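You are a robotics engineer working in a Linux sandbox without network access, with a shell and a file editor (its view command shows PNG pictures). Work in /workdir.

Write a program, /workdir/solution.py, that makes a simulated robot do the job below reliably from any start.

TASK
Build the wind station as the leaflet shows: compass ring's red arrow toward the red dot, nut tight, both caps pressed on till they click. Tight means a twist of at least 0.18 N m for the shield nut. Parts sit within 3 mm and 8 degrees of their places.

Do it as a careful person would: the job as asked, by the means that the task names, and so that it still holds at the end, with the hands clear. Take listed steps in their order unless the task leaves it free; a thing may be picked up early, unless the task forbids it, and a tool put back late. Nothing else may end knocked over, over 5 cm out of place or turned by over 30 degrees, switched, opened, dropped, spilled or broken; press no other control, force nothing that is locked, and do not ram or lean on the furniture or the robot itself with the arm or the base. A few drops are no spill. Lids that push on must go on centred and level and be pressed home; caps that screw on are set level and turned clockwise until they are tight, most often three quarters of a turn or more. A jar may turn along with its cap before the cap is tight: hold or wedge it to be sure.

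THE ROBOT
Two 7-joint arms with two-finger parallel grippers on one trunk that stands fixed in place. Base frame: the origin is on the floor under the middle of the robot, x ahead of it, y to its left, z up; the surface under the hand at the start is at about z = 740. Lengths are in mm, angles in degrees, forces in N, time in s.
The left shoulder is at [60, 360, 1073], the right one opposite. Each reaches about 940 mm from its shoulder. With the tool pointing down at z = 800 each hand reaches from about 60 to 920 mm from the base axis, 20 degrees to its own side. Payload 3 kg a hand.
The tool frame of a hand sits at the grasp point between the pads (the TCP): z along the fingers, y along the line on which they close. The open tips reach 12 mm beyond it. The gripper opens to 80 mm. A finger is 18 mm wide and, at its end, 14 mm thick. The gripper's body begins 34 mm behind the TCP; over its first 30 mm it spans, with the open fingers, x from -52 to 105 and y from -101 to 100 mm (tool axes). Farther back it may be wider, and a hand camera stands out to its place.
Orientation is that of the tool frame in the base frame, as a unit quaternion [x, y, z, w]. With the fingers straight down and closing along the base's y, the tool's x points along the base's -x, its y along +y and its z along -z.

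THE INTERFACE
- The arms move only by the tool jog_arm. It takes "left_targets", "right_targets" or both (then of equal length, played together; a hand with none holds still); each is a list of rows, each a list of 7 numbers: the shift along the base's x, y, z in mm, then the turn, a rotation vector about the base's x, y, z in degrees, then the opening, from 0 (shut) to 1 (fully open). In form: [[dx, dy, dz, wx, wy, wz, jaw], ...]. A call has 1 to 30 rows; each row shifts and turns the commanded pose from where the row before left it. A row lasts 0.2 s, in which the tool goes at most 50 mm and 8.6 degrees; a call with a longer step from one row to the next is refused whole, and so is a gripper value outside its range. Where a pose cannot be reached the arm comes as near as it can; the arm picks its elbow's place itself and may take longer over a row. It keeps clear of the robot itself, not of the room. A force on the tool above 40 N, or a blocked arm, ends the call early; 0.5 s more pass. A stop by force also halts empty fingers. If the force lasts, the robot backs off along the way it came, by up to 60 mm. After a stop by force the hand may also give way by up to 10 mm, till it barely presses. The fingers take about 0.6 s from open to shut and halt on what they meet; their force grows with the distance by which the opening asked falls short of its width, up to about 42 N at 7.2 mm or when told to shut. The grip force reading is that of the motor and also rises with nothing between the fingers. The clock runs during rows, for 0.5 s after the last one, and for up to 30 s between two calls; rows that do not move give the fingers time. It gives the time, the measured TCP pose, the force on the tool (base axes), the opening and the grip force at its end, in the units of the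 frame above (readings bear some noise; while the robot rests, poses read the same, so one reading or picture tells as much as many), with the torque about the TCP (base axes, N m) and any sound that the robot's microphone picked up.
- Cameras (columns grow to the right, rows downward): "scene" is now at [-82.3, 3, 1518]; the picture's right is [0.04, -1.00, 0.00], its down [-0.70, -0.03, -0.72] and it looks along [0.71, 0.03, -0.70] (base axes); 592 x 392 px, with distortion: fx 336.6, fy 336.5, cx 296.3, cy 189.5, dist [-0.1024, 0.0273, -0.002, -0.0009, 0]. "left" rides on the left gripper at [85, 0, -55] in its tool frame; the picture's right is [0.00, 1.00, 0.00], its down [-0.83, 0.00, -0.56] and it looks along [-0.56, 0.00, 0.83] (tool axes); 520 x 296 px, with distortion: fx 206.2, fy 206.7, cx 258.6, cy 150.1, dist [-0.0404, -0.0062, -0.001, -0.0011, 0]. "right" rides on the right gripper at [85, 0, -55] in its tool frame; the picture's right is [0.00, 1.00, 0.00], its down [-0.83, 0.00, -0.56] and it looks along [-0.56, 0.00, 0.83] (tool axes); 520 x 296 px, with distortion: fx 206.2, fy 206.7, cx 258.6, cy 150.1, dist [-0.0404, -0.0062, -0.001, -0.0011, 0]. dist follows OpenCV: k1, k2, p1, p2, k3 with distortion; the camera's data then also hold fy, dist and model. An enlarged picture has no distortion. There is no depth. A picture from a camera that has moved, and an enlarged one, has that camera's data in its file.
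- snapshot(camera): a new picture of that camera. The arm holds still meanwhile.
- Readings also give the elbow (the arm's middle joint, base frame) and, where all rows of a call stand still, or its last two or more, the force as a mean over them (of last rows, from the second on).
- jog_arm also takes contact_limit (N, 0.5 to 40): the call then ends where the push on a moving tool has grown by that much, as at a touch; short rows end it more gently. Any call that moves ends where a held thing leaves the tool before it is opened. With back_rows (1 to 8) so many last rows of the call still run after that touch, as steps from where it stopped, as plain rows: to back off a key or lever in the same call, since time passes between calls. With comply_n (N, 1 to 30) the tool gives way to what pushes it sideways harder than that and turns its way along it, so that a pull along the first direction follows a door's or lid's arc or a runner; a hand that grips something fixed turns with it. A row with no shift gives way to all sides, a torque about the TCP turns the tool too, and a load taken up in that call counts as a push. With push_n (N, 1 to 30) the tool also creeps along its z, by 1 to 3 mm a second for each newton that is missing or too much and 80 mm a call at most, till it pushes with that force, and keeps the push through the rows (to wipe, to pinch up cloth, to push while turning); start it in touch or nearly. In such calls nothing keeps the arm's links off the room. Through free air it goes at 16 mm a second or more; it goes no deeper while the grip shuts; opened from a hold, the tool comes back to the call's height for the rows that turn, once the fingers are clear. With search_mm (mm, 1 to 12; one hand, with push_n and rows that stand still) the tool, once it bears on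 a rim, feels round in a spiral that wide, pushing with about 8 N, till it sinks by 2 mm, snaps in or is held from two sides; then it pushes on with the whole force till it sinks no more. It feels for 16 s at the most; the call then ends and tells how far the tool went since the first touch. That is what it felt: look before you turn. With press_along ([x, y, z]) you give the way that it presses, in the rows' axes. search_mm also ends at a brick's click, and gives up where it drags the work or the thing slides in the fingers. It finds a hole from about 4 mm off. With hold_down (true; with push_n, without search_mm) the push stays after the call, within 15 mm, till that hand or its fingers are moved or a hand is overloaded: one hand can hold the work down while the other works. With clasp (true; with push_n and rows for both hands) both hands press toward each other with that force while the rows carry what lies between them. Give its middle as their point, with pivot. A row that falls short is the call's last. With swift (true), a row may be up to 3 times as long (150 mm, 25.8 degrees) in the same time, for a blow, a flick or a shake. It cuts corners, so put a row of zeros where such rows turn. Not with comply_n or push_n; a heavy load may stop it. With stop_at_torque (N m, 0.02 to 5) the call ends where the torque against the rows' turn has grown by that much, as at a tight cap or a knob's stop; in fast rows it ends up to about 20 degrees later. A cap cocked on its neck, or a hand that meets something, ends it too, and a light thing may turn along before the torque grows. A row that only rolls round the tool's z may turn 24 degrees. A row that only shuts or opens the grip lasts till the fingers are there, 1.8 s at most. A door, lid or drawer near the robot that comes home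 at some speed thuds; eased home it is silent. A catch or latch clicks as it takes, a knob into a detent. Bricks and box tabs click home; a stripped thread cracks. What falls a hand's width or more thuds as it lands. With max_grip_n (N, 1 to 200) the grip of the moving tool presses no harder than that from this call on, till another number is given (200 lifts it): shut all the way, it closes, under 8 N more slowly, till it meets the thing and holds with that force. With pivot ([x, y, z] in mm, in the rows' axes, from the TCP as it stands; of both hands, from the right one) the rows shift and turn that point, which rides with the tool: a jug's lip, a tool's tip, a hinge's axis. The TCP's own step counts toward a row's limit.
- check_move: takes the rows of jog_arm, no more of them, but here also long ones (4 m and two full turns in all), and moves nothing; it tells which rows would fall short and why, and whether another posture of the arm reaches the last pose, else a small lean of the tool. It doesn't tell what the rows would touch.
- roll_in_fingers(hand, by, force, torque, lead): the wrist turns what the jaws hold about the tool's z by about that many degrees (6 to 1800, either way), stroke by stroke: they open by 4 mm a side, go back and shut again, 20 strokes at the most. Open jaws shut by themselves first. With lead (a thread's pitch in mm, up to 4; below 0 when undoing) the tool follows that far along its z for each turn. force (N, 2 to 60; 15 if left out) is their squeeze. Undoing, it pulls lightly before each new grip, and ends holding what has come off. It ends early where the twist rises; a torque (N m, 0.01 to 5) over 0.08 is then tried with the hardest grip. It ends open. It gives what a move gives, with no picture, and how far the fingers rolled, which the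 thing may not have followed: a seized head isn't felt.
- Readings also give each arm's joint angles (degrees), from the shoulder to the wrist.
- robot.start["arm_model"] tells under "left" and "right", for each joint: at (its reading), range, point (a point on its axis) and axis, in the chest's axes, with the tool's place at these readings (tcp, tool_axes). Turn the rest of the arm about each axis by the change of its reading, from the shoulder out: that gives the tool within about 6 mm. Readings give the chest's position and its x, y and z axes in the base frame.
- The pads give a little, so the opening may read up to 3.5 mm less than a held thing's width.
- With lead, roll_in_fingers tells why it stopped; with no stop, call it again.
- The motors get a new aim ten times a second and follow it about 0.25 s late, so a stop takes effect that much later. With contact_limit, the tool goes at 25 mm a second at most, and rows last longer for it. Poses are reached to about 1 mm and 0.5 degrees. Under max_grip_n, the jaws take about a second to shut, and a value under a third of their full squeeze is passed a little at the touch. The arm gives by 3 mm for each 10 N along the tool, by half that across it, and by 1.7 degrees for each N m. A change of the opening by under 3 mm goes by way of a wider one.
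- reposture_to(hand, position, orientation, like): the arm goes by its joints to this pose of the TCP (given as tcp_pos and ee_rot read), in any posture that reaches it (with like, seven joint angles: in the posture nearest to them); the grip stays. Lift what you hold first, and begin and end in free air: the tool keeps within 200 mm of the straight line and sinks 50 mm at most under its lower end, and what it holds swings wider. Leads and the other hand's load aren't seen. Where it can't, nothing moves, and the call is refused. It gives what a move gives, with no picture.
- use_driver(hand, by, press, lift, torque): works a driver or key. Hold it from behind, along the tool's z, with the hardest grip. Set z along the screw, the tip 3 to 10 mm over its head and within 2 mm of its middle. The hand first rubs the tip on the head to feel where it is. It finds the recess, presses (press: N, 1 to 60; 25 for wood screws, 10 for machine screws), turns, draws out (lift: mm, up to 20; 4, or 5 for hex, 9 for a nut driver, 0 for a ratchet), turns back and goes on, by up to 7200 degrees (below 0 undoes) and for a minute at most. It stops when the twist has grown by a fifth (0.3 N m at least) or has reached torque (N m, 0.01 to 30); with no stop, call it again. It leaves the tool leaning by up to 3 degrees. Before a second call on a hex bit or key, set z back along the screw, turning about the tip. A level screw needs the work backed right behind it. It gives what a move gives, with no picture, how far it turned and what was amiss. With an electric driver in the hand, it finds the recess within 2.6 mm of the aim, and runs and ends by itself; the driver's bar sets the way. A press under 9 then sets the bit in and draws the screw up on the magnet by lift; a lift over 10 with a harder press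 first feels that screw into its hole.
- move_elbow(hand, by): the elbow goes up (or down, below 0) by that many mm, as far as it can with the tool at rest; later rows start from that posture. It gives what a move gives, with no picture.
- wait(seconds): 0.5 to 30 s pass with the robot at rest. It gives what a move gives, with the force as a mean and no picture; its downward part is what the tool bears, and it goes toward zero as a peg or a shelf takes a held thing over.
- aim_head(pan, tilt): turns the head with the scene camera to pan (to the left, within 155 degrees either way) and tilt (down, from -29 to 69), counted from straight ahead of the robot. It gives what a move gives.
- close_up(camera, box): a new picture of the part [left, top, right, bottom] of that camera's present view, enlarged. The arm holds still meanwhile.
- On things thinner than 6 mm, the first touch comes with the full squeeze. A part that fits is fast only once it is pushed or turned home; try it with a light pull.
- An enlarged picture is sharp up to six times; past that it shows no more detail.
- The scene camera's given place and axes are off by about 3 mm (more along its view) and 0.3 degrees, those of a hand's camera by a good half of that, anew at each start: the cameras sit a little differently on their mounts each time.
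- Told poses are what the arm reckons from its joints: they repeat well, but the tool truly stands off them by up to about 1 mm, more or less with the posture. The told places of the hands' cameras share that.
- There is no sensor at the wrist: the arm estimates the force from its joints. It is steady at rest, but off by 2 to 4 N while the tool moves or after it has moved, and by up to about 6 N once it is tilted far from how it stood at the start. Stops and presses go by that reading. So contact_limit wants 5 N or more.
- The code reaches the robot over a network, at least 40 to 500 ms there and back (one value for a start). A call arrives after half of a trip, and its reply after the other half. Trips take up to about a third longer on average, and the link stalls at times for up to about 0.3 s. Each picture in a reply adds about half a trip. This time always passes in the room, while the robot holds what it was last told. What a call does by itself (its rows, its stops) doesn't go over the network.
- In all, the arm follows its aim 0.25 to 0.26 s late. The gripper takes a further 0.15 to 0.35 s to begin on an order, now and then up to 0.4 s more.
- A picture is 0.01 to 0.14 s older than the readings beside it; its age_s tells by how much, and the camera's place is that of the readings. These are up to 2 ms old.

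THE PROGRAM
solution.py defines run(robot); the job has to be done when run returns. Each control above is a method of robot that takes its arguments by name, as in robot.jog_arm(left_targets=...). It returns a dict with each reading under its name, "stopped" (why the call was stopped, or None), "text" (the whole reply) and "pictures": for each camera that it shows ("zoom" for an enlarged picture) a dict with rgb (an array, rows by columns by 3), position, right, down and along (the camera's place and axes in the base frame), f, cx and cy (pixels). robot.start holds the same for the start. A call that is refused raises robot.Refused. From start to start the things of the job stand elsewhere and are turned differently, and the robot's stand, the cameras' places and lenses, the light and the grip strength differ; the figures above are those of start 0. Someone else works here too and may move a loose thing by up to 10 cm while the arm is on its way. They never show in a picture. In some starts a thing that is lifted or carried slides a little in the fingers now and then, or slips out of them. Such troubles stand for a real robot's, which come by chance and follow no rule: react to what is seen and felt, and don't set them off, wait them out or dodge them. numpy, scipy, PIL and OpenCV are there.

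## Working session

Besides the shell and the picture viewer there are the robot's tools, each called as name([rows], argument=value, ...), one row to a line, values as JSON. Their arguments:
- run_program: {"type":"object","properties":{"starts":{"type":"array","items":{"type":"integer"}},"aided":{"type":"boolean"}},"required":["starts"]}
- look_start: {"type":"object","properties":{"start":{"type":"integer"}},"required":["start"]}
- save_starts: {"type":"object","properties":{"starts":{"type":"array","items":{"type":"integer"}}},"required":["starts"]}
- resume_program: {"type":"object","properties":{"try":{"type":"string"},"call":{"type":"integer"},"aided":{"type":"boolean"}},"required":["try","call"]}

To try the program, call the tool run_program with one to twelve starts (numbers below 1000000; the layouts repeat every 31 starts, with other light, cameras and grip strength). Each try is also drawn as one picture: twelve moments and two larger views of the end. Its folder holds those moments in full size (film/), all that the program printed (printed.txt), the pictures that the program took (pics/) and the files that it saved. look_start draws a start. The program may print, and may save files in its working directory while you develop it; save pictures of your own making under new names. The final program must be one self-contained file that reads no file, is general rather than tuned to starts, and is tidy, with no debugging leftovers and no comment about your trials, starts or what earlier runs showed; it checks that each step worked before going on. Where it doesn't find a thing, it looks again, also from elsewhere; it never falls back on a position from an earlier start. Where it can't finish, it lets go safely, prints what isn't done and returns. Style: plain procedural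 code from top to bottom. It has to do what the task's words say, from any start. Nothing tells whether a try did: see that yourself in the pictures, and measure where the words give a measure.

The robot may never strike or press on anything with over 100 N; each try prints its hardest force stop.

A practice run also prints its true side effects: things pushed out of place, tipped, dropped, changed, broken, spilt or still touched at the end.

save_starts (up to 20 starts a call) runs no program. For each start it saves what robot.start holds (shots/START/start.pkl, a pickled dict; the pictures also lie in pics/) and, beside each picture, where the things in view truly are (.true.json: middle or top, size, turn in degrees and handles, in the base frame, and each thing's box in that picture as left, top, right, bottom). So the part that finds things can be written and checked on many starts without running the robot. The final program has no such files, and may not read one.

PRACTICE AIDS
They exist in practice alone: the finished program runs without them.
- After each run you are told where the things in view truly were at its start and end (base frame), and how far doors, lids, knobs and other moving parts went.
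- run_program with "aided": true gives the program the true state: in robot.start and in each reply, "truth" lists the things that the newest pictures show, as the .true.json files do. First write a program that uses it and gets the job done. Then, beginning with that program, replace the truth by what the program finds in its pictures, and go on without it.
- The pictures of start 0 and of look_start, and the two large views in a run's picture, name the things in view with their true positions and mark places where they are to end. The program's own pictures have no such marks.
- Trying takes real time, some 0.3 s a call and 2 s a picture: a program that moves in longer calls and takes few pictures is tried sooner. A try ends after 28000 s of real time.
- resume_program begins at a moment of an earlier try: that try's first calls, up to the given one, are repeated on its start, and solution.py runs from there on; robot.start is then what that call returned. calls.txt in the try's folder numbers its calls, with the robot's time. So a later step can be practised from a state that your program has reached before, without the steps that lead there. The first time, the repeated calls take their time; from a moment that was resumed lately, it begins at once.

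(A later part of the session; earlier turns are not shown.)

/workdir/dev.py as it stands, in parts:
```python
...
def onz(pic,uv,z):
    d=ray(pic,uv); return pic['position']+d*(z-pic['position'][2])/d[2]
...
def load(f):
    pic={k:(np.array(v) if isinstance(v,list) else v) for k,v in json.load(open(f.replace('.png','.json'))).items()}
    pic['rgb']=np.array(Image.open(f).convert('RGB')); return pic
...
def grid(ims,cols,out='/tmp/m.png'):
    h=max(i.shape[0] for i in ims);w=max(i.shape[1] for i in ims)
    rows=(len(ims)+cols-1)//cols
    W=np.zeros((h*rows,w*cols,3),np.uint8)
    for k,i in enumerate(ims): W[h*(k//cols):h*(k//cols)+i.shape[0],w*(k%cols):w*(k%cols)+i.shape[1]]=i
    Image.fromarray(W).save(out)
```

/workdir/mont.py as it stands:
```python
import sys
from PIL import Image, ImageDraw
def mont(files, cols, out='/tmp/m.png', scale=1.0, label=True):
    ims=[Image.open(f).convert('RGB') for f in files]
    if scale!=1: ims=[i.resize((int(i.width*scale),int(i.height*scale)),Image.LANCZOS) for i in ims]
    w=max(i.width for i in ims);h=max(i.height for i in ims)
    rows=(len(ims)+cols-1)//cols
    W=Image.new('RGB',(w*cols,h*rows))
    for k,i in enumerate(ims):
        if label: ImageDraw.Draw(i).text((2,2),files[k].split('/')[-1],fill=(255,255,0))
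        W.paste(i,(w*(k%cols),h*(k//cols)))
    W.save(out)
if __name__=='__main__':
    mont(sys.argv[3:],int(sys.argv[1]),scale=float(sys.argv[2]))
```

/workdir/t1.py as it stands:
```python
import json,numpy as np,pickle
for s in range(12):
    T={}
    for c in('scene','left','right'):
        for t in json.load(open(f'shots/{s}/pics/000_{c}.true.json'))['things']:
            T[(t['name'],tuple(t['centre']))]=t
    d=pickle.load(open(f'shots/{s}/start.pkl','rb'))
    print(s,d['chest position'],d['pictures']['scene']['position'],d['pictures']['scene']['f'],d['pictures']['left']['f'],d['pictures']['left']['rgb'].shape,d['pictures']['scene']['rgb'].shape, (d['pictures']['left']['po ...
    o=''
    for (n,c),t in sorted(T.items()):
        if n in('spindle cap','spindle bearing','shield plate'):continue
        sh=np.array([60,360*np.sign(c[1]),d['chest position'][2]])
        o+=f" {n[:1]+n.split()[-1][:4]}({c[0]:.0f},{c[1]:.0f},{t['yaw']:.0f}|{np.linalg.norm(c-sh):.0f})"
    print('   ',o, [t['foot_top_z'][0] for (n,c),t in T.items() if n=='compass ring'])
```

View /tmp/m.png

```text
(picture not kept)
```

```bash
cd /workdir; python3 -c "
from dev import *
P='runs/003_start0/pics/'
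p=load(P+'010_zoom.png')
s=1.4
for n,uv,z in (('fl bot',(53,333),740),('fr bot',(756,352),740),('fl top',(51,299),762),('fr top',(761,319),762),('bl top',(67,187),762),('br top',(745,204),762),('dot',(689,306),762),('disc',(404,240),770)): print(n,onz(p,np.array(uv)/s,z).round(1))
p=load(P+'012_zoom.png')
for n,uv,z in (('rack fl',(248,727-550),740),('rack fr',(311,737-550),740),('rack fl top',(252,695-550),770),('rack fr top',(317,703-550),770),('bl top',(279,602-550),770),('ptr',(294,661-550),783),('tail',(307,612-550),783),('nut',(566,955-550),752)): print(n,onz(p,np.array(uv)/s,z).round(1))
p=load(P+'011_zoom.png')
for n,uv,z in (('rack fl',(1119-828,359),740),('rack fr',(1206-828,350),740),('rack fl top',(1109-828,319),770),('rack fr top',(1198-828,309),770),('bl top',(1112-828,52),770),('br top',(1189-828,44),770),('head',(1148-828,249),783)): print(n,onz(p,np.array(uv)/s,z).round(1))
"
```

```text
fl bot [791.6 136.  740. ]
fr bot [ 790.3 -204.1  740. ]
fl top [791.4 135.6 762. ]
fr top [ 789.3 -203.2  762. ]
bl top [878. 136. 762.]
br top [ 876.8 -205.   762. ]
dot [ 797.5 -169.9  762. ]
disc [832.3 -33.6 770. ]
rack fl [ 896.  -235.4  740. ]
rack fr [ 886.7 -277.   740. ]
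rack fl top [ 892.7 -233.1  770. ]
rack fr top [ 885.6 -275.4  770. ]
bl top [1001.8 -265.7  770. ]
ptr [ 914.2 -261.9  783. ]
tail [ 971.6 -278.9  783. ]
nut [ 673.  -393.1  752. ]
rack fl [674.6 294.3 740. ]
rack fr [682.6 251.3 740. ]
rack fl top [673.  293.9 770. ]
rack fr top [681.7 250.9 770. ]
bl top [889.4 338.4 770. ]
br top [898.4 295.9 770. ]
head [710.9 279.8 783. ]
```

```bash
cd /workdir; cat > explib.py <<'EOF'
import numpy as np, pickle
from scipy.spatial.transform import Rotation as Rot
DOWN=Rot.from_quat([0,1,0,0])
st={}; cmd={}; log=[]; RB=[None]
def ori(yaw=0,tilt=0,az=None):
    az=yaw if az is None else az
    a=np.radians(az)
    return Rot.from_rotvec(np.array([np.sin(a),-np.cos(a),0])*tilt,degrees=True)*Rot.from_euler('z',yaw,degrees=True)*DOWN
def init(robot):
    RB[0]=robot; st.update(robot.start)
    if 'left_tcp_pos' not in st: st.update(robot.wait(seconds=0.5))
    for h in('left','right'): sync(h); cmd[h+'jaw']=1 if st[h+'_width']>75 else 0
def sync(h): cmd[h]=(np.array(st[h+'_tcp_pos']),Rot.from_quat(st[h+'_ee_rot']))
def show(hand,tag=''):
    print(tag,'|',st['clock'],st[hand+'_tcp_pos'],'F',st[hand+'_force'],st[hand+'_wrist_torque'],'w',st[hand+'_width'],st[hand+'_grip_force'],'q',np.round(st[hand+'_joint angles']).astype(int).tolist(),st['stopped'])
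    for l in st['text'].split('\n'):
        if not l.startswith(('left','right','chest','head','clock')): print('      >>',l)
def move(hand,p,R=None,jaw=None,step=40,**kw):
    p0,R0=cmd[hand]; R=R0 if R is None else R
    if jaw is not None: cmd[hand+'jaw']=jaw
    jaw=cmd[hand+'jaw']
    w=(R*R0.inv()).as_rotvec(degrees=True); d=np.array(p)-p0
    n=int(max(np.linalg.norm(d)/step,np.linalg.norm(w)/8))+1
    rows=[list(d/n)+list(w/n)+[jaw]]*n+[[0]*6+[jaw]]*2
    r=RB[0].jog_arm(**{hand+'_targets':rows[:30]},**kw)
    st.update(r); show(hand,str(np.round(p,1)))
    cmd[hand]=(np.array(p,float),R)
    if r['stopped'] or np.linalg.norm(np.array(p)-st[hand+'_tcp_pos'])>3: sync(hand)
    return r
def rel(hand,d,**kw): return move(hand,cmd[hand][0]+d,**kw)
def zoom(hand,P,half):
    if hand=='scene':
        pic=cmd['scene']; d=np.array(P)-pic['position']; z=d@pic['along']; f=pic['f']; u=pic['cx']+f*d@pic['right']/z; v=pic['cy']+f*d@pic['down']/z;W,H=592,392
    else:
        R=Rot.from_quat(st[hand+'_ee_rot']); q=R.inv().apply(np.array(P)-st[hand+'_tcp_pos'])-[85,0,-55]
        f=206;z=q@[-0.5625,0,0.8268]; u=258.6+206*q[1]/z; v=150+206*(q@[-0.8268,0,-0.5625])/z;W,H=520,296
    h=f*half/z
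    r=RB[0].close_up(camera=hand,box=[max(0,u-h),max(0,v-h),min(W,u+h),min(H,v+h)])
    pic=dict(r['pictures']['zoom'])
    if hand!='scene': pic['tcp']=np.array(st[hand+'_tcp_pos']); pic['rot']=st[hand+'_ee_rot']
    pic['cam']=hand; pic['truth']=r.get('truth')
    log.append(pic); pickle.dump(log,open('log.pkl','wb'))
    return pic
EOF
cat > e.py <<'EOF'
def run(robot):
    init(robot); cmd['scene']=robot.start['pictures']['scene']
    move('left',[500,450,1000]); move('right',[600,-400,950])
    for P in ([833,-34,770],[673,-393,750],[780,290,760],[940,-270,760]):
        print([(t['name'],t['centre']) for t in zoom('scene',P,110)['truth']])
    for P,t in (([833,-34,800],0),([833,-34,860],0),([833,-34,800],15),([833,-34,800],20),([833,-171,800],0),([971,-279,780],45),([914,-262,780],25)):
        p0,R0=cmd['right']; az=np.degrees(np.arctan2(P[1]+360,P[0]-60))
        r=robot.check_move(right_targets=[list(np.array(P)-p0)+list((ori(az,t)*R0.inv()).as_rotvec(degrees=True))+[1]])
        print(P,t,{k:v for k,v in r.items() if k not in('truth','text')},r['text'])
    move('left',[700,220,850],jaw=0); move('left',[700,220,765])
    move('left',[697,250,765],contact_limit=12,step=3)
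    move('left',[700,220,765]); move('left',[700,220,850]); move('left',[500,450,1000])
    move('right',[805,-235,880],ori(90),jaw=0); move('right',[805,-235,800]); 
    zoom('scene',[805,-235,800],110)
    move('right',[805,-235,880])
    move('right',[765,-190,880],ori(0)); move('right',[765,-190,763],contact_limit=10,step=5)
    move('right',[788,-190,763],contact_limit=15,step=3)
    zoom('scene',[805,-235,800],110)
    move('right',[765,-190,763]); move('right',[765,-190,880]);move('right',[600,-400,950])
    for P in ([833,-34,770],[780,290,760]):
        print([(t['name'],t['centre']) for t in zoom('scene',P,110)['truth']])
EOF
cat explib.py e.py > solution.py
```

```text
(no output)
```

run_program(starts=[0], aided=true)

```text
start 0: the program ran to its end; ended at 47 s after 32 calls; force stops 0; side effects: none; picture: runs/005_start0/film.png
truly, at the start (base frame, mm): spindle bearing middle [636.0, 63.0, 753.0], turned -98.0 degrees; spindle bearing middle [629.0, 14.0, 753.0], turned -98.0 degrees; rotor hub middle [624.0, 155.0, 752.0], turned -76.0 degrees; wind scoop middle [709.0, 313.0, 775.0], turned 102.0 degrees; wind scoop middle [782.0, 328.0, 775.0], turned 102.0 degrees; wind scoop middle [855.0, 344.0, 775.0], turned 102.0 degrees; compass ring middle [627.0, -185.0, 745.0], turned -45.0 degrees; vane hub middle [658.0, -304.0, 752.0], turned -79.0 degrees; vane tail middle [962.0, -305.0, 785.0], turned -106.0 degrees; vane pointer middle [907.0, -277.0, 768.0], turned -106.0 degrees; shield plate middle [717.0, 106.0, 751.0], turned -82.0 degrees; shield plate middle [731.0, -36.0, 751.0], turned -78.0 degrees; shield plate middle [730.0, -131.0, 751.0], turned -103.0 degrees; shield roof middle [824.0, -305.0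, 751.0], turned -104.0 degrees; spindle cap middle [621.0, -35.0, 758.0], turned -98.0 degrees; spindle cap middle [614.0, -85.0, 758.0], turned -98.0 degrees
truly, at the end (base frame, mm): spindle bearing middle [636.0, 63.0, 753.0], turned -98.0 degrees; spindle bearing middle [629.0, 14.0, 753.0], turned -98.0 degrees; rotor hub middle [624.0, 155.0, 752.0], turned -76.0 degrees; wind scoop middle [709.0, 320.0, 775.0], turned 100.0 degrees; wind scoop middle [782.0, 333.0, 775.0], turned 100.0 degrees; wind scoop middle [856.0, 345.0, 775.0], turned 100.0 degrees; compass ring middle [627.0, -185.0, 745.0], turned -45.0 degrees; vane hub middle [658.0, -304.0, 752.0], turned -79.0 degrees; vane tail middle [962.0, -305.0, 785.0], turned -106.0 degrees; vane pointer middle [907.0, -277.0, 768.0], turned -106.0 degrees; shield plate middle [717.0, 106.0, 751.0], turned -82.0 degrees; shield plate middle [731.0, -36.0, 751.0], turned -78.0 degrees; shield plate middle [730.0, -131.0, 751.0], turned -103.0 degrees; shield roof middle [824.0, -305.0, 751.0], turned -104.0 degrees; spindle cap middle [621.0, -35.0, 758.0], turned -98.0 degrees; spindle cap middle [614.0, -85.0, 758.0], turned -98.0 degrees
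7, -0.1, -0.5] [0.09, 0.14, -0.03] w 0.0 32.4 q [1, 51, 13, 70, -12, 60, -75] None
[ 765 -190  880] | 32.0 [765.8, -188.6, 880.1] F [1.2, -0.1, -0.3] [0.12, 0.19, -0.09] w 0.0 32.8 q [15, 44, -2, 82, 2, 54, 13] None
[ 765 -190  763] | 38.0 [766.3, -188.7, 763.0] F [0.4, -0.6, -0.8] [0.01, 0.12, -0.04] w 0.0 32.4 q [15, 56, -2, 79, 2, 45, 12] None
[ 788 -190  763] | 40.0 [777.1, -188.6, 762.9] F [1.3, 0.2, 0.0] [-0.03, 0.22, 0.01] w 0.0 33.0 q [14, 58, -2, 75, 2, 47, 12] stopped in row 7 (right hand): the force on the tool changed by as much as was asked; the commanded pose now lies on the row's line, as far along as the tool got
      >> stopped in row 7 (right hand): the force on the tool changed by as much as was asked; the commanded pose now lies on the row's line, as far along as the tool got
[ 765 -190  763] | 41.7 [765.6, -189.5, 762.8] F [0.1, -1.5, -1.0] [0.26, 0.0, -0.05] w 0.0 31.8 q [15, 56, -2, 79, 2, 45, 12] None
[ 765 -190  880] | 43.4 [765.7, -189.8, 879.9] F [1.0, 0.5, -1.0] [0.12, 0.13, -0.05] w 0.0 32.6 q [15, 44, -2, 82, 1, 54, 13] None
[ 600 -400  950] | 46.0 [600.0, -399.8, 950.0] F [1.1, -0.4, -0.5] [0.14, 0.19, -0.11] w 0.0 32.7 q [2, 8, -7, 128, 1, 44, -5] None
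[('spindle bearing', [636.0, 63.0, 753.0]), ('spindle bearing', [629.0, 14.0, 753.0]), ('rotor hub', [624.0, 155.0, 752.0]), ('wind scoop', [709.0, 320.0, 775.0]), ('wind scoop', [782.0, 333.0, 775.0]), ('wind scoop', [856.0, 345.0, 775.0]), ('compass ring', [627.0, -185.0, 745.0]), ('vane hub', [658.0, -304.0, 752.0]), ('vane tail', [962.0, -305.0, 785.0]), ('vane pointer', [907.0, -277.0, 768.0]), ('shield plate', [717.0, 106.0, 751.0]), ('shield plate', [731.0, -36.0, 751.0]), ('shield plate', [730.0, -131.0, 751.0]), ('shield roof', [824.0, -305.0, 751.0]), ('spindle cap', [621.0, -35.0, 758.0]), ('spindle cap', [614.0, -85.0, 758.0])]
[('spindle bearing', [636.0, 63.0, 753.0]), ('spindle bearing', [629.0, 14.0, 753.0]), ('rotor hub', [624.0, 155.0, 752.0]), ('wind scoop', [709.0, 320.0, 775.0]), ('wind scoop', [782.0, 333.0, 775.0]), ('wind scoop', [856.0, 345.0, 775.0]), ('compass ring', [627.0, -185.0, 745.0]), ('vane hub', [658.0, -304.0, 752.0]), ('vane tail', [962.0, -305.0, 785.0]), ('vane pointer', [907.0, -277.0, 768.0]), ('shield plate', [717.0, 106.0, 751.0]), ('shield plate', [731.0, -36.0, 751.0]), ('shield plate', [730.0, -131.0, 751.0]), ('shield roof', [824.0, -305.0, 751.0]), ('spindle cap', [621.0, -35.0, 758.0]), ('spindle cap', [614.0, -85.0, 758.0])]
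```

```bash
cd /workdir; grep -v "^\[('" runs/005_start0/printed.txt | cut -c1-420 | head -40; python3 mont.py 3 1.0 $(ls runs/005_start0/pics/*_zoom.png | sed -n '1p;5,7p;3p;8p')
```

```text
[ 500  450 1000] | 2.6 [500.3, 450.3, 1000.0] F [1.2, -0.3, -1.0] [0.1, 0.03, -0.07] w 79.9 0.2 q [3, -12, -14, 143, -4, 49, -9] None
[ 600 -400  950] | 4.5 [599.9, -400.3, 950.3] F [0.0, -0.6, -0.2] [0.13, 0.18, 0.04] w 79.9 0.0 q [-2, 8, -2, 128, 0, 44, -4] None
[833, -34, 800] 0 {'stopped': None, 'right hand would fall short': 'row 1 (row 1: the arm is stretched; short by 43.0 mm and 2.0 degrees; no clear posture reaches the last pose from here)', 'pictures': {}} right hand would fall short: row 1 (row 1: the arm is stretched; short by 43.0 mm and 2.0 degrees; no clear posture reaches the last pose from here)
[833, -34, 860] 0 {'stopped': None, 'right hand would fall short': 'row 1 (row 1: the arm is stretched; short by 39.0 mm and 2.0 degrees; no clear posture reaches the last pose from here; it does with the tool turned by [12.0, -28.0, 0.0] degrees about the base axes)', 'pictures': {}} right hand would fall short: row 1 (row 1: the arm is stretched; short by 39.0 mm and 2.0 degrees; no clear posture reaches the last p
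[833, -34, 800] 15 {'stopped': None, 'every row is in reach': '', 'pictures': {}} every row is in reach
[833, -34, 800] 20 {'stopped': None, 'every row is in reach': '', 'pictures': {}} every row is in reach
[833, -171, 800] 0 {'stopped': None, 'every row is in reach': '', 'pictures': {}} every row is in reach
[971, -279, 780] 45 {'stopped': None, 'right hand would fall short': 'row 1 (row 1: the arm is stretched; short by 19.0 mm and 2.0 degrees; no clear posture reaches the last pose from here)', 'pictures': {}} right hand would fall short: row 1 (row 1: the arm is stretched; short by 19.0 mm and 2.0 degrees; no clear posture reaches the last pose from here)
[914, -262, 780] 25 {'stopped': None, 'every row is in reach': '', 'pictures': {}} every row is in reach
[700 220 850] | 10.3 [699.9, 219.7, 849.7] F [1.4, 1.1, -1.0] [-0.15, 0.25, -0.07] w 0.0 30.8 q [16, 35, -4, 103, 3, 42, 11] None
[700 220 765] | 12.0 [699.6, 219.9, 765.5] F [1.1, 1.0, -2.4] [-0.09, 0.17, -0.01] w 0.0 30.8 q [15, 44, -3, 101, 3, 35, 11] None
[697 250 765] | 15.3 [696.4, 248.9, 765.4] F [0.6, -1.4, 0.1] [0.09, 0.0, 0.0] w 0.0 30.8 q [13, 43, -3, 103, 3, 34, 8] None
[700 220 765] | 16.6 [699.4, 219.1, 765.7] F [2.3, -0.5, -0.3] [0.02, 0.19, -0.09] w 0.0 31.0 q [15, 44, -3, 101, 3, 35, 11] None
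[700 220 850] | 18.4 [699.4, 219.4, 850.5] F [1.9, 1.6, -1.2] [-0.18, 0.31, 0.03] w 0.0 31.8 q [15, 35, -3, 103, 2, 42, 11] None
[ 500  450 1000] | 21.3 [499.8, 450.0, 1000.7] F [0.9, 0.5, -1.1] [-0.13, 0.21, 0.02] w 0.0 30.9 q [2, -12, -13, 143, -4, 49, -9] None
[ 805 -235  880] | 24.8 [805.5, -234.2, 880.5] F [0.1, -0.7, -0.4] [0.19, 0.06, -0.06] w 0.0 32.6 q [1, 51, 13, 70, -12, 60, -75] None
[ 805 -235  800] | 26.5 [805.5, -234.2, 800.7] F [-0.1, -0.3, -0.7] [0.1, 0.14, -0.02] w 0.0 32.5 q [2, 58, 12, 69, -13, 54, -74] None
[ 805 -235  880] | 28.5 [805.5, -234.4, 880.5] F [0.7, -0.1, -0.5] [0.09, 0.14, -0.03] w 0.0 32.4 q [1, 51, 13, 70, -12, 60, -75] None
[ 765 -190  880] | 32.0 [765.8, -188.6, 880.1] F [1.2, -0.1, -0.3] [0.12, 0.19, -0.09] w 0.0 32.8 q [15, 44, -2, 82, 2, 54, 13] None
[ 765 -190  763] | 38.0 [766.3, -188.7, 763.0] F [0.4, -0.6, -0.8] [0.01, 0.12, -0.04] w 0.0 32.4 q [15, 56, -2, 79, 2, 45, 12] None
[ 788 -190  763] | 40.0 [777.1, -188.6, 762.9] F [1.3, 0.2, 0.0] [-0.03, 0.22, 0.01] w 0.0 33.0 q [14, 58, -2, 75, 2, 47, 12] stopped in row 7 (right hand): the force on the tool changed by as much as was asked; the commanded pose now lies on the row's line, as far along as the tool got
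      >> stopped in row 7 (right hand): the force on the tool changed by as much as was asked; the commanded pose now lies on the row's line, as far along as the tool got
[ 765 -190  763] | 41.7 [765.6, -189.5, 762.8] F [0.1, -1.5, -1.0] [0.26, 0.0, -0.05] w 0.0 31.8 q [15, 56, -2, 79, 2, 45, 12] None
[ 765 -190  880] | 43.4 [765.7, -189.8, 879.9] F [1.0, 0.5, -1.0] [0.12, 0.13, -0.05] w 0.0 32.6 q [15, 44, -2, 82, 1, 54, 13] None
[ 600 -400  950] | 46.0 [600.0, -399.8, 950.0] F [1.1, -0.4, -0.5] [0.14, 0.19, -0.11] w 0.0 32.7 q [2, 8, -7, 128, 1, 44, -5] None
```

View /tmp/m.png

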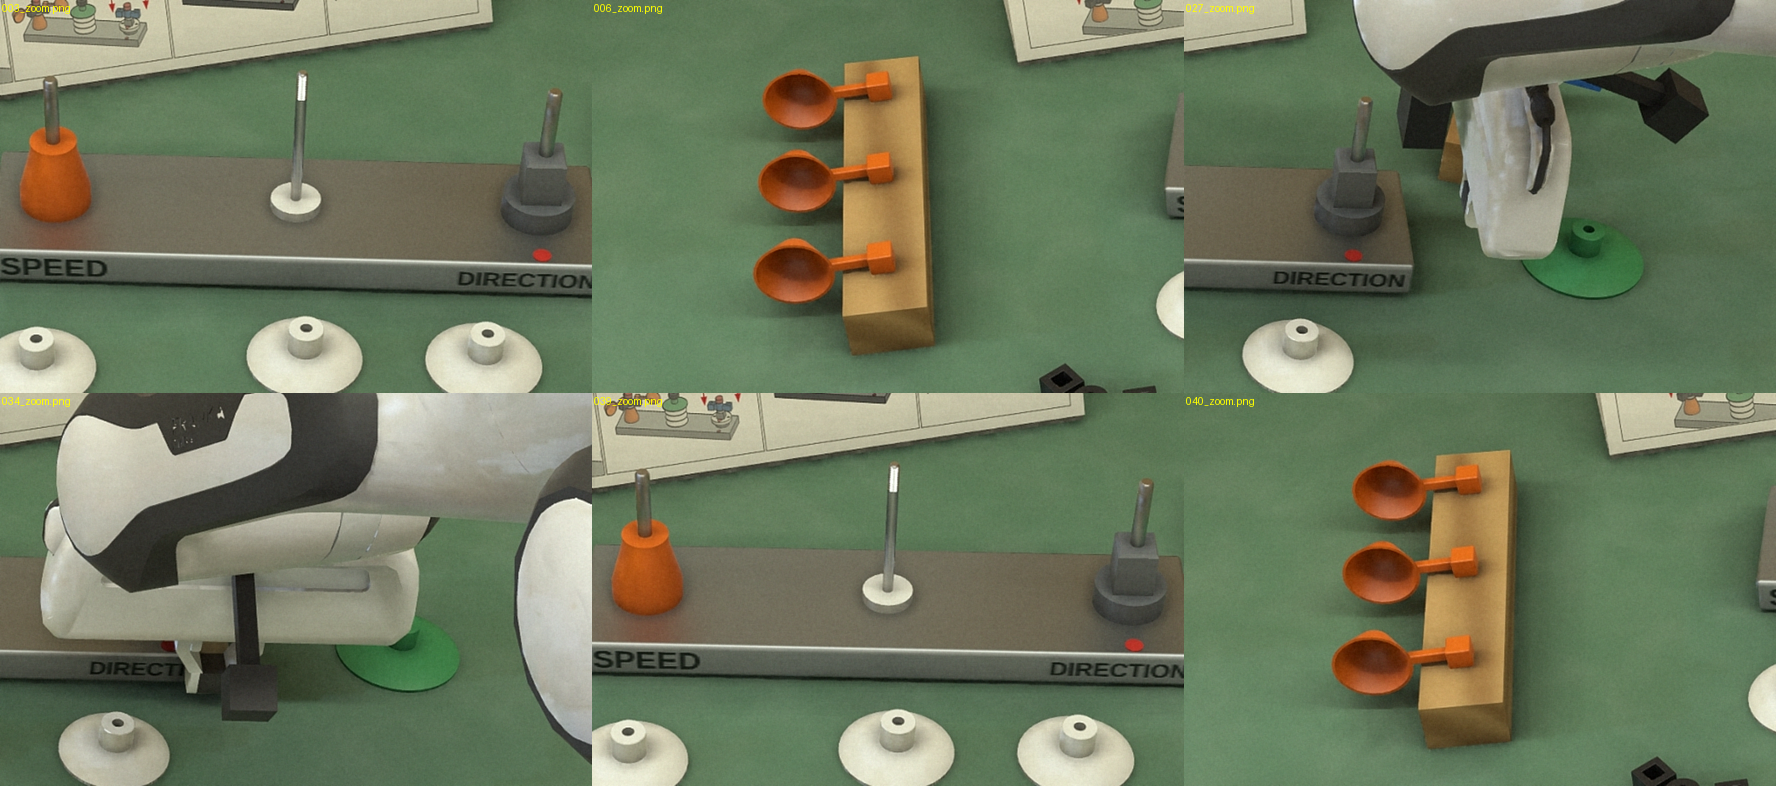

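save_starts(starts=[31,38,62,69,100,131])

```text
shots/31: start.pkl, pics/000_scene.true.json, pics/000_right.true.json, pics/000_left.true.json
shots/38: start.pkl, pics/000_scene.true.json, pics/000_right.true.json, pics/000_left.true.json
shots/62: start.pkl, pics/000_scene.true.json, pics/000_right.true.json, pics/000_left.true.json
shots/69: start.pkl, pics/000_scene.true.json, pics/000_right.true.json, pics/000_left.true.json
shots/100: start.pkl, pics/000_scene.true.json, pics/000_right.true.json, pics/000_left.true.json
shots/131: start.pkl, pics/000_scene.true.json, pics/000_right.true.json, pics/000_left.true.json
```

```bash
cd /workdir; sed -i 's/for s in range(12)/for s in (0,31,62,7,38,69,100,131)/' t1.py; python3 t1.py | cut -c1-150; python3 -c "
from dev import *
ims=[]
for s in (0,1,2,3,4,9,10,31):
    d=pickle.load(open(f'shots/{s}/start.pkl','rb'))
    p=d['pictures']['right']; print(s,(p['position']-d['right_tcp_pos']).round(1),p['right'],p['along'],p['f'],p['cx'],p['cy'],d['right_ee_rot'])
    ims.append(cv2.resize(p['rgb'][195:275,120:400],None,fx=3,fy=3,interpolation=cv2.INTER_CUBIC))
grid(ims,2)
"
```

```text
0 [-0.0, -0.1, 1073.2] [ -82.3    3.  1518. ] 336.6 206.2 (296, 520, 3) (392, 592, 3) [-85.2  -1.1  55.7]
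     cring(627,-185,-45|678) rhub(624,155,-76|681) sroof(824,-305,-104|831) vhub(658,-304,-79|681) vpoin(907,-277,-106|904) vtail(962,-305,-106|949) w
31 [-0.0, 0.1, 1072.9] [ -81.5   -7.2 1519.7] 267.1 206.2 (296, 520, 3) (392, 592, 3) [-84.3  -0.7  55.4]
     cring(627,-185,-45|678) rhub(624,155,-76|681) sroof(824,-305,-104|831) vhub(658,-304,-79|681) vpoin(907,-277,-106|904) vtail(962,-305,-106|948) w
62 [-0.2, -0.1, 1073.1] [ -81.2   -7.2 1520.4] 303.1 206.2 (296, 520, 3) (392, 592, 3) [-86.   -0.4  55.6]
     cring(627,-185,-45|678) rhub(624,155,-76|681) sroof(824,-305,-104|831) vhub(658,-303,-79|681) vpoin(907,-277,-106|904) vtail(962,-305,-106|948) w
7 [0.1, -0.2, 1072.9] [-8.0400e+01 -1.0000e+00  1.5212e+03] 290.7 206.2 (296, 520, 3) (392, 592, 3) [-85.5  -1.1  55.4]
     cring(628,-197,-66|676) rhub(666,172,-94|711) sroof(746,-285,-90|761) vhub(622,-286,-59|651) vpoin(836,-305,-92|836) vtail(895,-319,-92|884) wsco
38 [-0.1, -0.0, 1073.1] [ -82.5    6.  1517.8] 266.8 206.2 (296, 520, 3) (392, 592, 3) [-85.4   0.6  55.5]
     cring(628,-197,-66|676) rhub(666,172,-94|711) sroof(746,-285,-90|762) vhub(623,-286,-59|652) vpoin(836,-304,-92|836) vtail(895,-319,-92|884) wsco
69 [-0.0, -0.0, 1073.1] [-8.0500e+01 -1.5000e+00  1.5211e+03] 268.1 206.2 (296, 520, 3) (392, 592, 3) [-85.8  -0.2  55.6]
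     cring(628,-197,-66|676) rhub(666,172,-94|711) sroof(746,-285,-90|762) vhub(622,-286,-59|651) vpoin(836,-305,-92|836) vtail(895,-319,-92|884) wsco
100 [-0.1, -0.1, 1073.1] [ -81.1    2.8 1520. ] 290.7 206.2 (296, 520, 3) (392, 592, 3) [-84.1   0.6  55.7]
     cring(628,-197,-66|676) rhub(666,172,-94|711) sroof(746,-285,-90|762) vhub(622,-286,-59|651) vpoin(836,-305,-92|836) vtail(895,-319,-92|884) wsco
131 [0.0, -0.1, 1073.1] [ -81.6    3.9 1519. ] 323.6 206.2 (296, 520, 3) (392, 592, 3) [-83.9  -0.5  55.4]
     cring(628,-197,-66|676) rhub(666,172,-94|711) sroof(746,-285,-90|762) vhub(623,-286,-59|652) vpoin(836,-304,-92|836) vtail(895,-319,-92|884) wsco
0 [-85.   -0.2  54.4] [0.0028 1.     0.0013] [ 5.633e-01 -5.000e-04 -8.263e-01] 206.2 258.6 150.1 [0.002, 1.0, 0.0, 0.0]
1 [-85.    0.4  54.6] [0.0023 1.     0.005 ] [ 0.5605  0.0028 -0.8282] 206.2 258.6 150.1 [0.002, 1.0, 0.002, -0.001]
2 [-85.1  -0.1  54.5] [ 2.e-04  1.e+00 -9.e-04] [ 5.621e-01 -8.000e-04 -8.271e-01] 206.2 258.6 150.1 [0.001, 1.0, 0.0, 0.0]
3 [-84.6   0.   54.4] [0.0015 1.     0.001 ] [ 5.622e-01 -1.000e-04 -8.270e-01] 206.2 258.6 150.1 [0.0, 1.0, 0.0, 0.0]
4 [-85.4   0.2  54.5] [-0.0013  1.     -0.0017] [ 5.638e-01 -7.000e-04 -8.259e-01] 206.2 258.6 150.1 [0.0, 1.0, 0.0, 0.0]
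9 [-84.7   0.   54.3] [-1.e-04  1.e+00 -3.e-04] [ 5.616e-01 -2.000e-04 -8.275e-01] 206.2 258.6 150.1 [0.0, 1.0, 0.0, 0.0]
10 [-85.3  -0.3  54.2] [-8.e-04  1.e+00 -2.e-04] [ 5.615e-01  2.000e-04 -8.275e-01] 206.2 258.6 150.1 [0.0, 1.0, 0.0, 0.0]
31 [-84.9  -0.1  54.9] [0.0011 1.     0.001 ] [ 5.619e-01  3.000e-04 -8.273e-01] 206.2 258.6 150.1 [0.001, 1.0, 0.0, -0.001]
```

View /tmp/m.png

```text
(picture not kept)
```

```bash
cd /workdir; cat > e.py <<'EOF'
def view(hand,P,yaw,tilt,dist,half,az=None):
    P=np.array(P,float)
    if az is None: az=np.degrees(np.arctan2(P[1]-(360 if hand=='left' else -360),P[0]-60))
    R=ori(yaw,tilt,az)
    tcp=P-R.apply(np.array([85,0,-55])+dist*np.array([-0.62,0,0.785]))
    move(hand,tcp,R); zoom(hand,P,half); print('PIC',len(log)-1,P,yaw,tilt)
def run(robot):
    init(robot); cmd['scene']=robot.start['pictures']['scene']
    move('left',[500,450,1000])
    h='right'
    for y in (-90,0,90,170): view(h,[673,-393,748],y,0,115,18)
    for y in (170,90,0,-90): view(h,[658,-304,754],y,0,135,30)
    for y in (-90,0,90,170): view(h,[627,-185,748],y,0,130,28)
    move(h,[650,-185,900])
    for y in (170,90,0): view(h,[730,-131,752],y,0,175,30)
    move(h,[650,-480,850])
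    for w in (1,.5,.25,0):
        rel(h,[0,0,0],jaw=w); rel(h,[0,0,0])
        if w==1:
            for s in(-45,45): zoom(h,cmd[h][0]+[0,s,0],18)
        else: zoom(h,cmd[h][0],22 if w>.3 else 15)
    print('PIC fingers to',len(log)-1)
    rel(h,[0,0,0],jaw=1)
    for y in (0,90): view(h,[824,-305,752],y,0,150,32)
    move(h,[800,-300,900])
    view(h,[833,-171,810],90,10,175,40)
    view(h,[833,-171,810],10,10,175,40)
    view(h,[833,-171,810],-60,10,175,40)
    view(h,[833,-34,820],-50,22,185,50)
    view(h,[833,-34,820],20,15,200,50)
    view(h,[833,-34,820],100,22,185,50)
    view(h,[833,-34,855],100,22,125,18)
    view(h,[833,-34,855],20,15,140,18)
    move(h,[800,-280,930],ori(0))
    view(h,[940,-285,790],0,30,230,45)
    move(h,[800,-280,930],ori(170))
    view(h,[914,-275,780],180,30,170,25)
    view(h,[950,-300,790],180,50,200,40)
    view(h,[940,-285,785],100,35,200,40)
    move(h,[600,-350,950],ori(0))
    h='left'
    move(h,[750,200,950])
    view(h,[833,104,810],-90,15,175,40)
    view(h,[833,104,810],-15,10,175,40)
    view(h,[833,104,810],60,15,175,40)
    view(h,[833,104,850],-15,10,130,15)
    move(h,[600,250,950],ori(-90,30,-90))
    move('right',[600,-20,930],ori(0),jaw=.25)
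    zoom(h,[600,-20,970],90)
    move(h,[600,130,930])
    zoom(h,[600,-20,935],25)
    move(h,[600,250,950])
    move('right',[600,-20,930],ori(90),jaw=.25)
    zoom(h,[600,-20,970],90)
EOF
cat explib.py e.py > solution.py
```

```text
(no output)
```

run_program(starts=[0], aided=true)

```text
start 0: the program ran to its end; ended at 160 s after 96 calls; force stops 0; side effects: none; picture: runs/007_start0/film.png
truly, at the start (base frame, mm): spindle bearing middle [636.0, 63.0, 753.0], turned -98.0 degrees; spindle bearing middle [629.0, 14.0, 753.0], turned -98.0 degrees; rotor hub middle [624.0, 155.0, 752.0], turned -76.0 degrees; wind scoop middle [709.0, 313.0, 775.0], turned 102.0 degrees; wind scoop middle [782.0, 328.0, 775.0], turned 102.0 degrees; wind scoop middle [855.0, 344.0, 775.0], turned 102.0 degrees; compass ring middle [627.0, -185.0, 745.0], turned -45.0 degrees; vane hub middle [658.0, -304.0, 752.0], turned -79.0 degrees; vane tail middle [962.0, -305.0, 785.0], turned -106.0 degrees; vane pointer middle [907.0, -277.0, 768.0], turned -106.0 degrees; shield plate middle [717.0, 106.0, 751.0], turned -82.0 degrees; shield plate middle [731.0, -36.0, 751.0], turned -78.0 degrees; shield plate middle [730.0, -131.0, 751.0], turned -103.0 degrees; shield roof middle [824.0, -305.0, 751.0], turned -104.0 degrees; spindle cap middle [621.0, -35.0, 758.0], turned -98.0 degrees; spindle cap middle [614.0, -85.0, 758.0], turned -98.0 degrees
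truly, at the end (base frame, mm): spindle bearing middle [636.0, 63.0, 753.0], turned -98.0 degrees; spindle bearing middle [629.0, 14.0, 753.0], turned -98.0 degrees; rotor hub middle [624.0, 155.0, 752.0], turned -76.0 degrees; wind scoop middle [709.0, 313.0, 775.0], turned 102.0 degrees; wind scoop middle [782.0, 328.0, 775.0], turned 102.0 degrees; wind scoop middle [855.0, 344.0, 775.0], turned 102.0 degrees; compass ring middle [627.0, -185.0, 745.0], turned -45.0 degrees; vane hub middle [658.0, -304.0, 752.0], turned -79.0 degrees; vane tail middle [962.0, -305.0, 785.0], turned -106.0 degrees; vane pointer middle [907.0, -277.0, 768.0], turned -106.0 degrees; shield plate middle [717.0, 106.0, 751.0], turned -82.0 degrees; shield plate middle [731.0, -36.0, 751.0], turned -78.0 degrees; shield plate middle [730.0, -131.0, 751.0], turned -103.0 degrees; shield roof middle [824.0, -305.0, 751.0], turned -104.0 degrees; spindle cap middle [621.0, -35.0, 758.0], turned -98.0 degrees; spindle cap middle [614.0, -85.0, 758.0], turned -98.0 degrees
, 0.13, 0.04] w 79.9 0.0 q [-4, 44, 14, 75, -11, 62, 11] None
[ 827.5 -289.7  870. ] | 110.7 [826.9, -291.2, 868.6] F [0.7, -0.1, -1.7] [0.07, 0.04, -0.08] w 79.9 0.1 q [-4, 45, 9, 95, -20, 12, 20] None
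PIC 30 [ 940. -285.  790.] 0 30
[ 800 -280  930] | 116.6 [798.0, -281.4, 928.5] F [0.9, 0.0, -0.4] [0.01, 0.26, 0.0] w 79.9 0.1 q [-27, 57, 52, 73, -44, 71, -144] None
[ 892.7 -279.2  858.1] | 118.5 [890.5, -280.7, 856.5] F [2.0, -0.4, -0.2] [0.15, 0.16, -0.02] w 79.9 0.0 q [-24, 68, 45, 69, -65, 34, -144] None
PIC 31 [ 914. -275.  780.] 180 30
[ 897.2 -306.2  885.4] | 120.5 [897.5, -306.6, 885.0] F [1.9, -0.6, -2.9] [0.2, -0.04, -0.06] w 79.9 0.0 q [-22, 63, 31, 71, -91, 10, -113] None
PIC 32 [ 950. -300.  790.] 180 50
[ 887.9 -328.4  870.6] | 124.1 [888.6, -328.7, 870.8] F [2.0, 1.2, -2.0] [0.07, 0.14, -0.16] w 79.9 0.0 q [-27, 63, 39, 75, -64, 24, -63] None
PIC 33 [ 940. -285.  785.] 100 35
[ 600 -350  950] | 128.4 [600.3, -349.3, 950.7] F [0.4, -0.1, 0.0] [0.19, 0.17, 0.01] w 79.9 0.0 q [-44, 11, 46, 128, -12, 45, 9] None
[750 200 950] | 131.3 [749.7, 199.9, 949.6] F [0.7, 0.3, -0.9] [-0.17, 0.08, 0.01] w 79.9 0.1 q [15, 35, -3, 86, 2, 59, 12] None
[813.  134.1 887.7] | 134.9 [812.5, 134.0, 887.8] F [-0.2, 1.5, 0.2] [-0.3, 0.11, 0.0] w 79.9 0.0 q [6, 48, 13, 79, -14, 39, -66] None
PIC 34 [833. 104. 810.] -90 15
[797.1 114.5 887. ] | 138.3 [796.5, 113.2, 887.0] F [1.3, 0.8, -0.4] [-0.1, 0.21, -0.11] w 79.9 0.0 q [19, 48, 0, 76, 0, 46, 4] None
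PIC 35 [833. 104. 810.] -15 10
[801.2  90.3 888.3] | 141.8 [800.8, 89.4, 887.3] F [0.5, 0.6, -0.4] [-0.15, 0.15, -0.01] w 79.9 0.1 q [31, 49, -15, 78, 16, 40, 72] None
PIC 36 [833. 104. 810.] 60 15
[829.4 105.5 897.1] | 145.3 [828.8, 104.8, 896.9] F [-0.3, 1.5, -0.5] [-0.26, 0.0, -0.04] w 79.9 0.1 q [19, 56, -1, 61, 1, 53, 3] None
PIC 37 [833. 104. 850.] -15 10
[600 250 950] | 148.7 [599.5, 250.1, 949.6] F [1.2, 0.9, -0.7] [-0.15, 0.13, -0.13] w 79.9 0.0 q [-30, 12, 36, 127, 33, 45, -109] None
[600 -20 930] | 151.6 [600.1, -19.2, 930.9] F [0.1, 0.1, -1.9] [0.1, 0.08, -0.01] w 20.2 0.0 q [-7, 33, 44, 105, -28, 54, 50] None
[600 130 930] | 153.9 [599.2, 129.9, 929.8] F [1.1, 0.1, 0.7] [-0.01, 0.12, -0.06] w 79.9 0.0 q [-19, 19, 39, 125, 31, 34, -98] None
[600 250 950] | 156.1 [599.6, 249.9, 949.5] F [0.4, -0.8, 1.1] [0.08, 0.06, 0.02] w 79.9 0.0 q [-30, 12, 36, 127, 33, 45, -109] None
[600 -20 930] | 159.6 [600.2, -19.0, 930.6] F [1.3, -0.8, -1.4] [0.19, 0.23, -0.15] w 20.2 0.1 q [-18, 42, 59, 104, -42, 59, -33] None
```

```bash
cd /workdir; cat >> dev.py <<'EOF'
def lab(im,t):
    im=np.ascontiguousarray(im).copy(); cv2.putText(im,str(t),(3,14),0,0.5,(255,255,0),1,cv2.LINE_AA); return im
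EOF
python3 -c "
from dev import *
L=pickle.load(open('runs/007_start0/log.pkl','rb'))
grid([lab(L[i]['rgb'],i) for i in (0,4,5,8,12,15,16,17,18,19,20,22)],3,'/tmp/m1.png')
grid([lab(L[i]['rgb'],i) for i in (23,25,26,28,30,31,32,33,34,37,38,39,40)],3)
"
```

```text
(no output)
```

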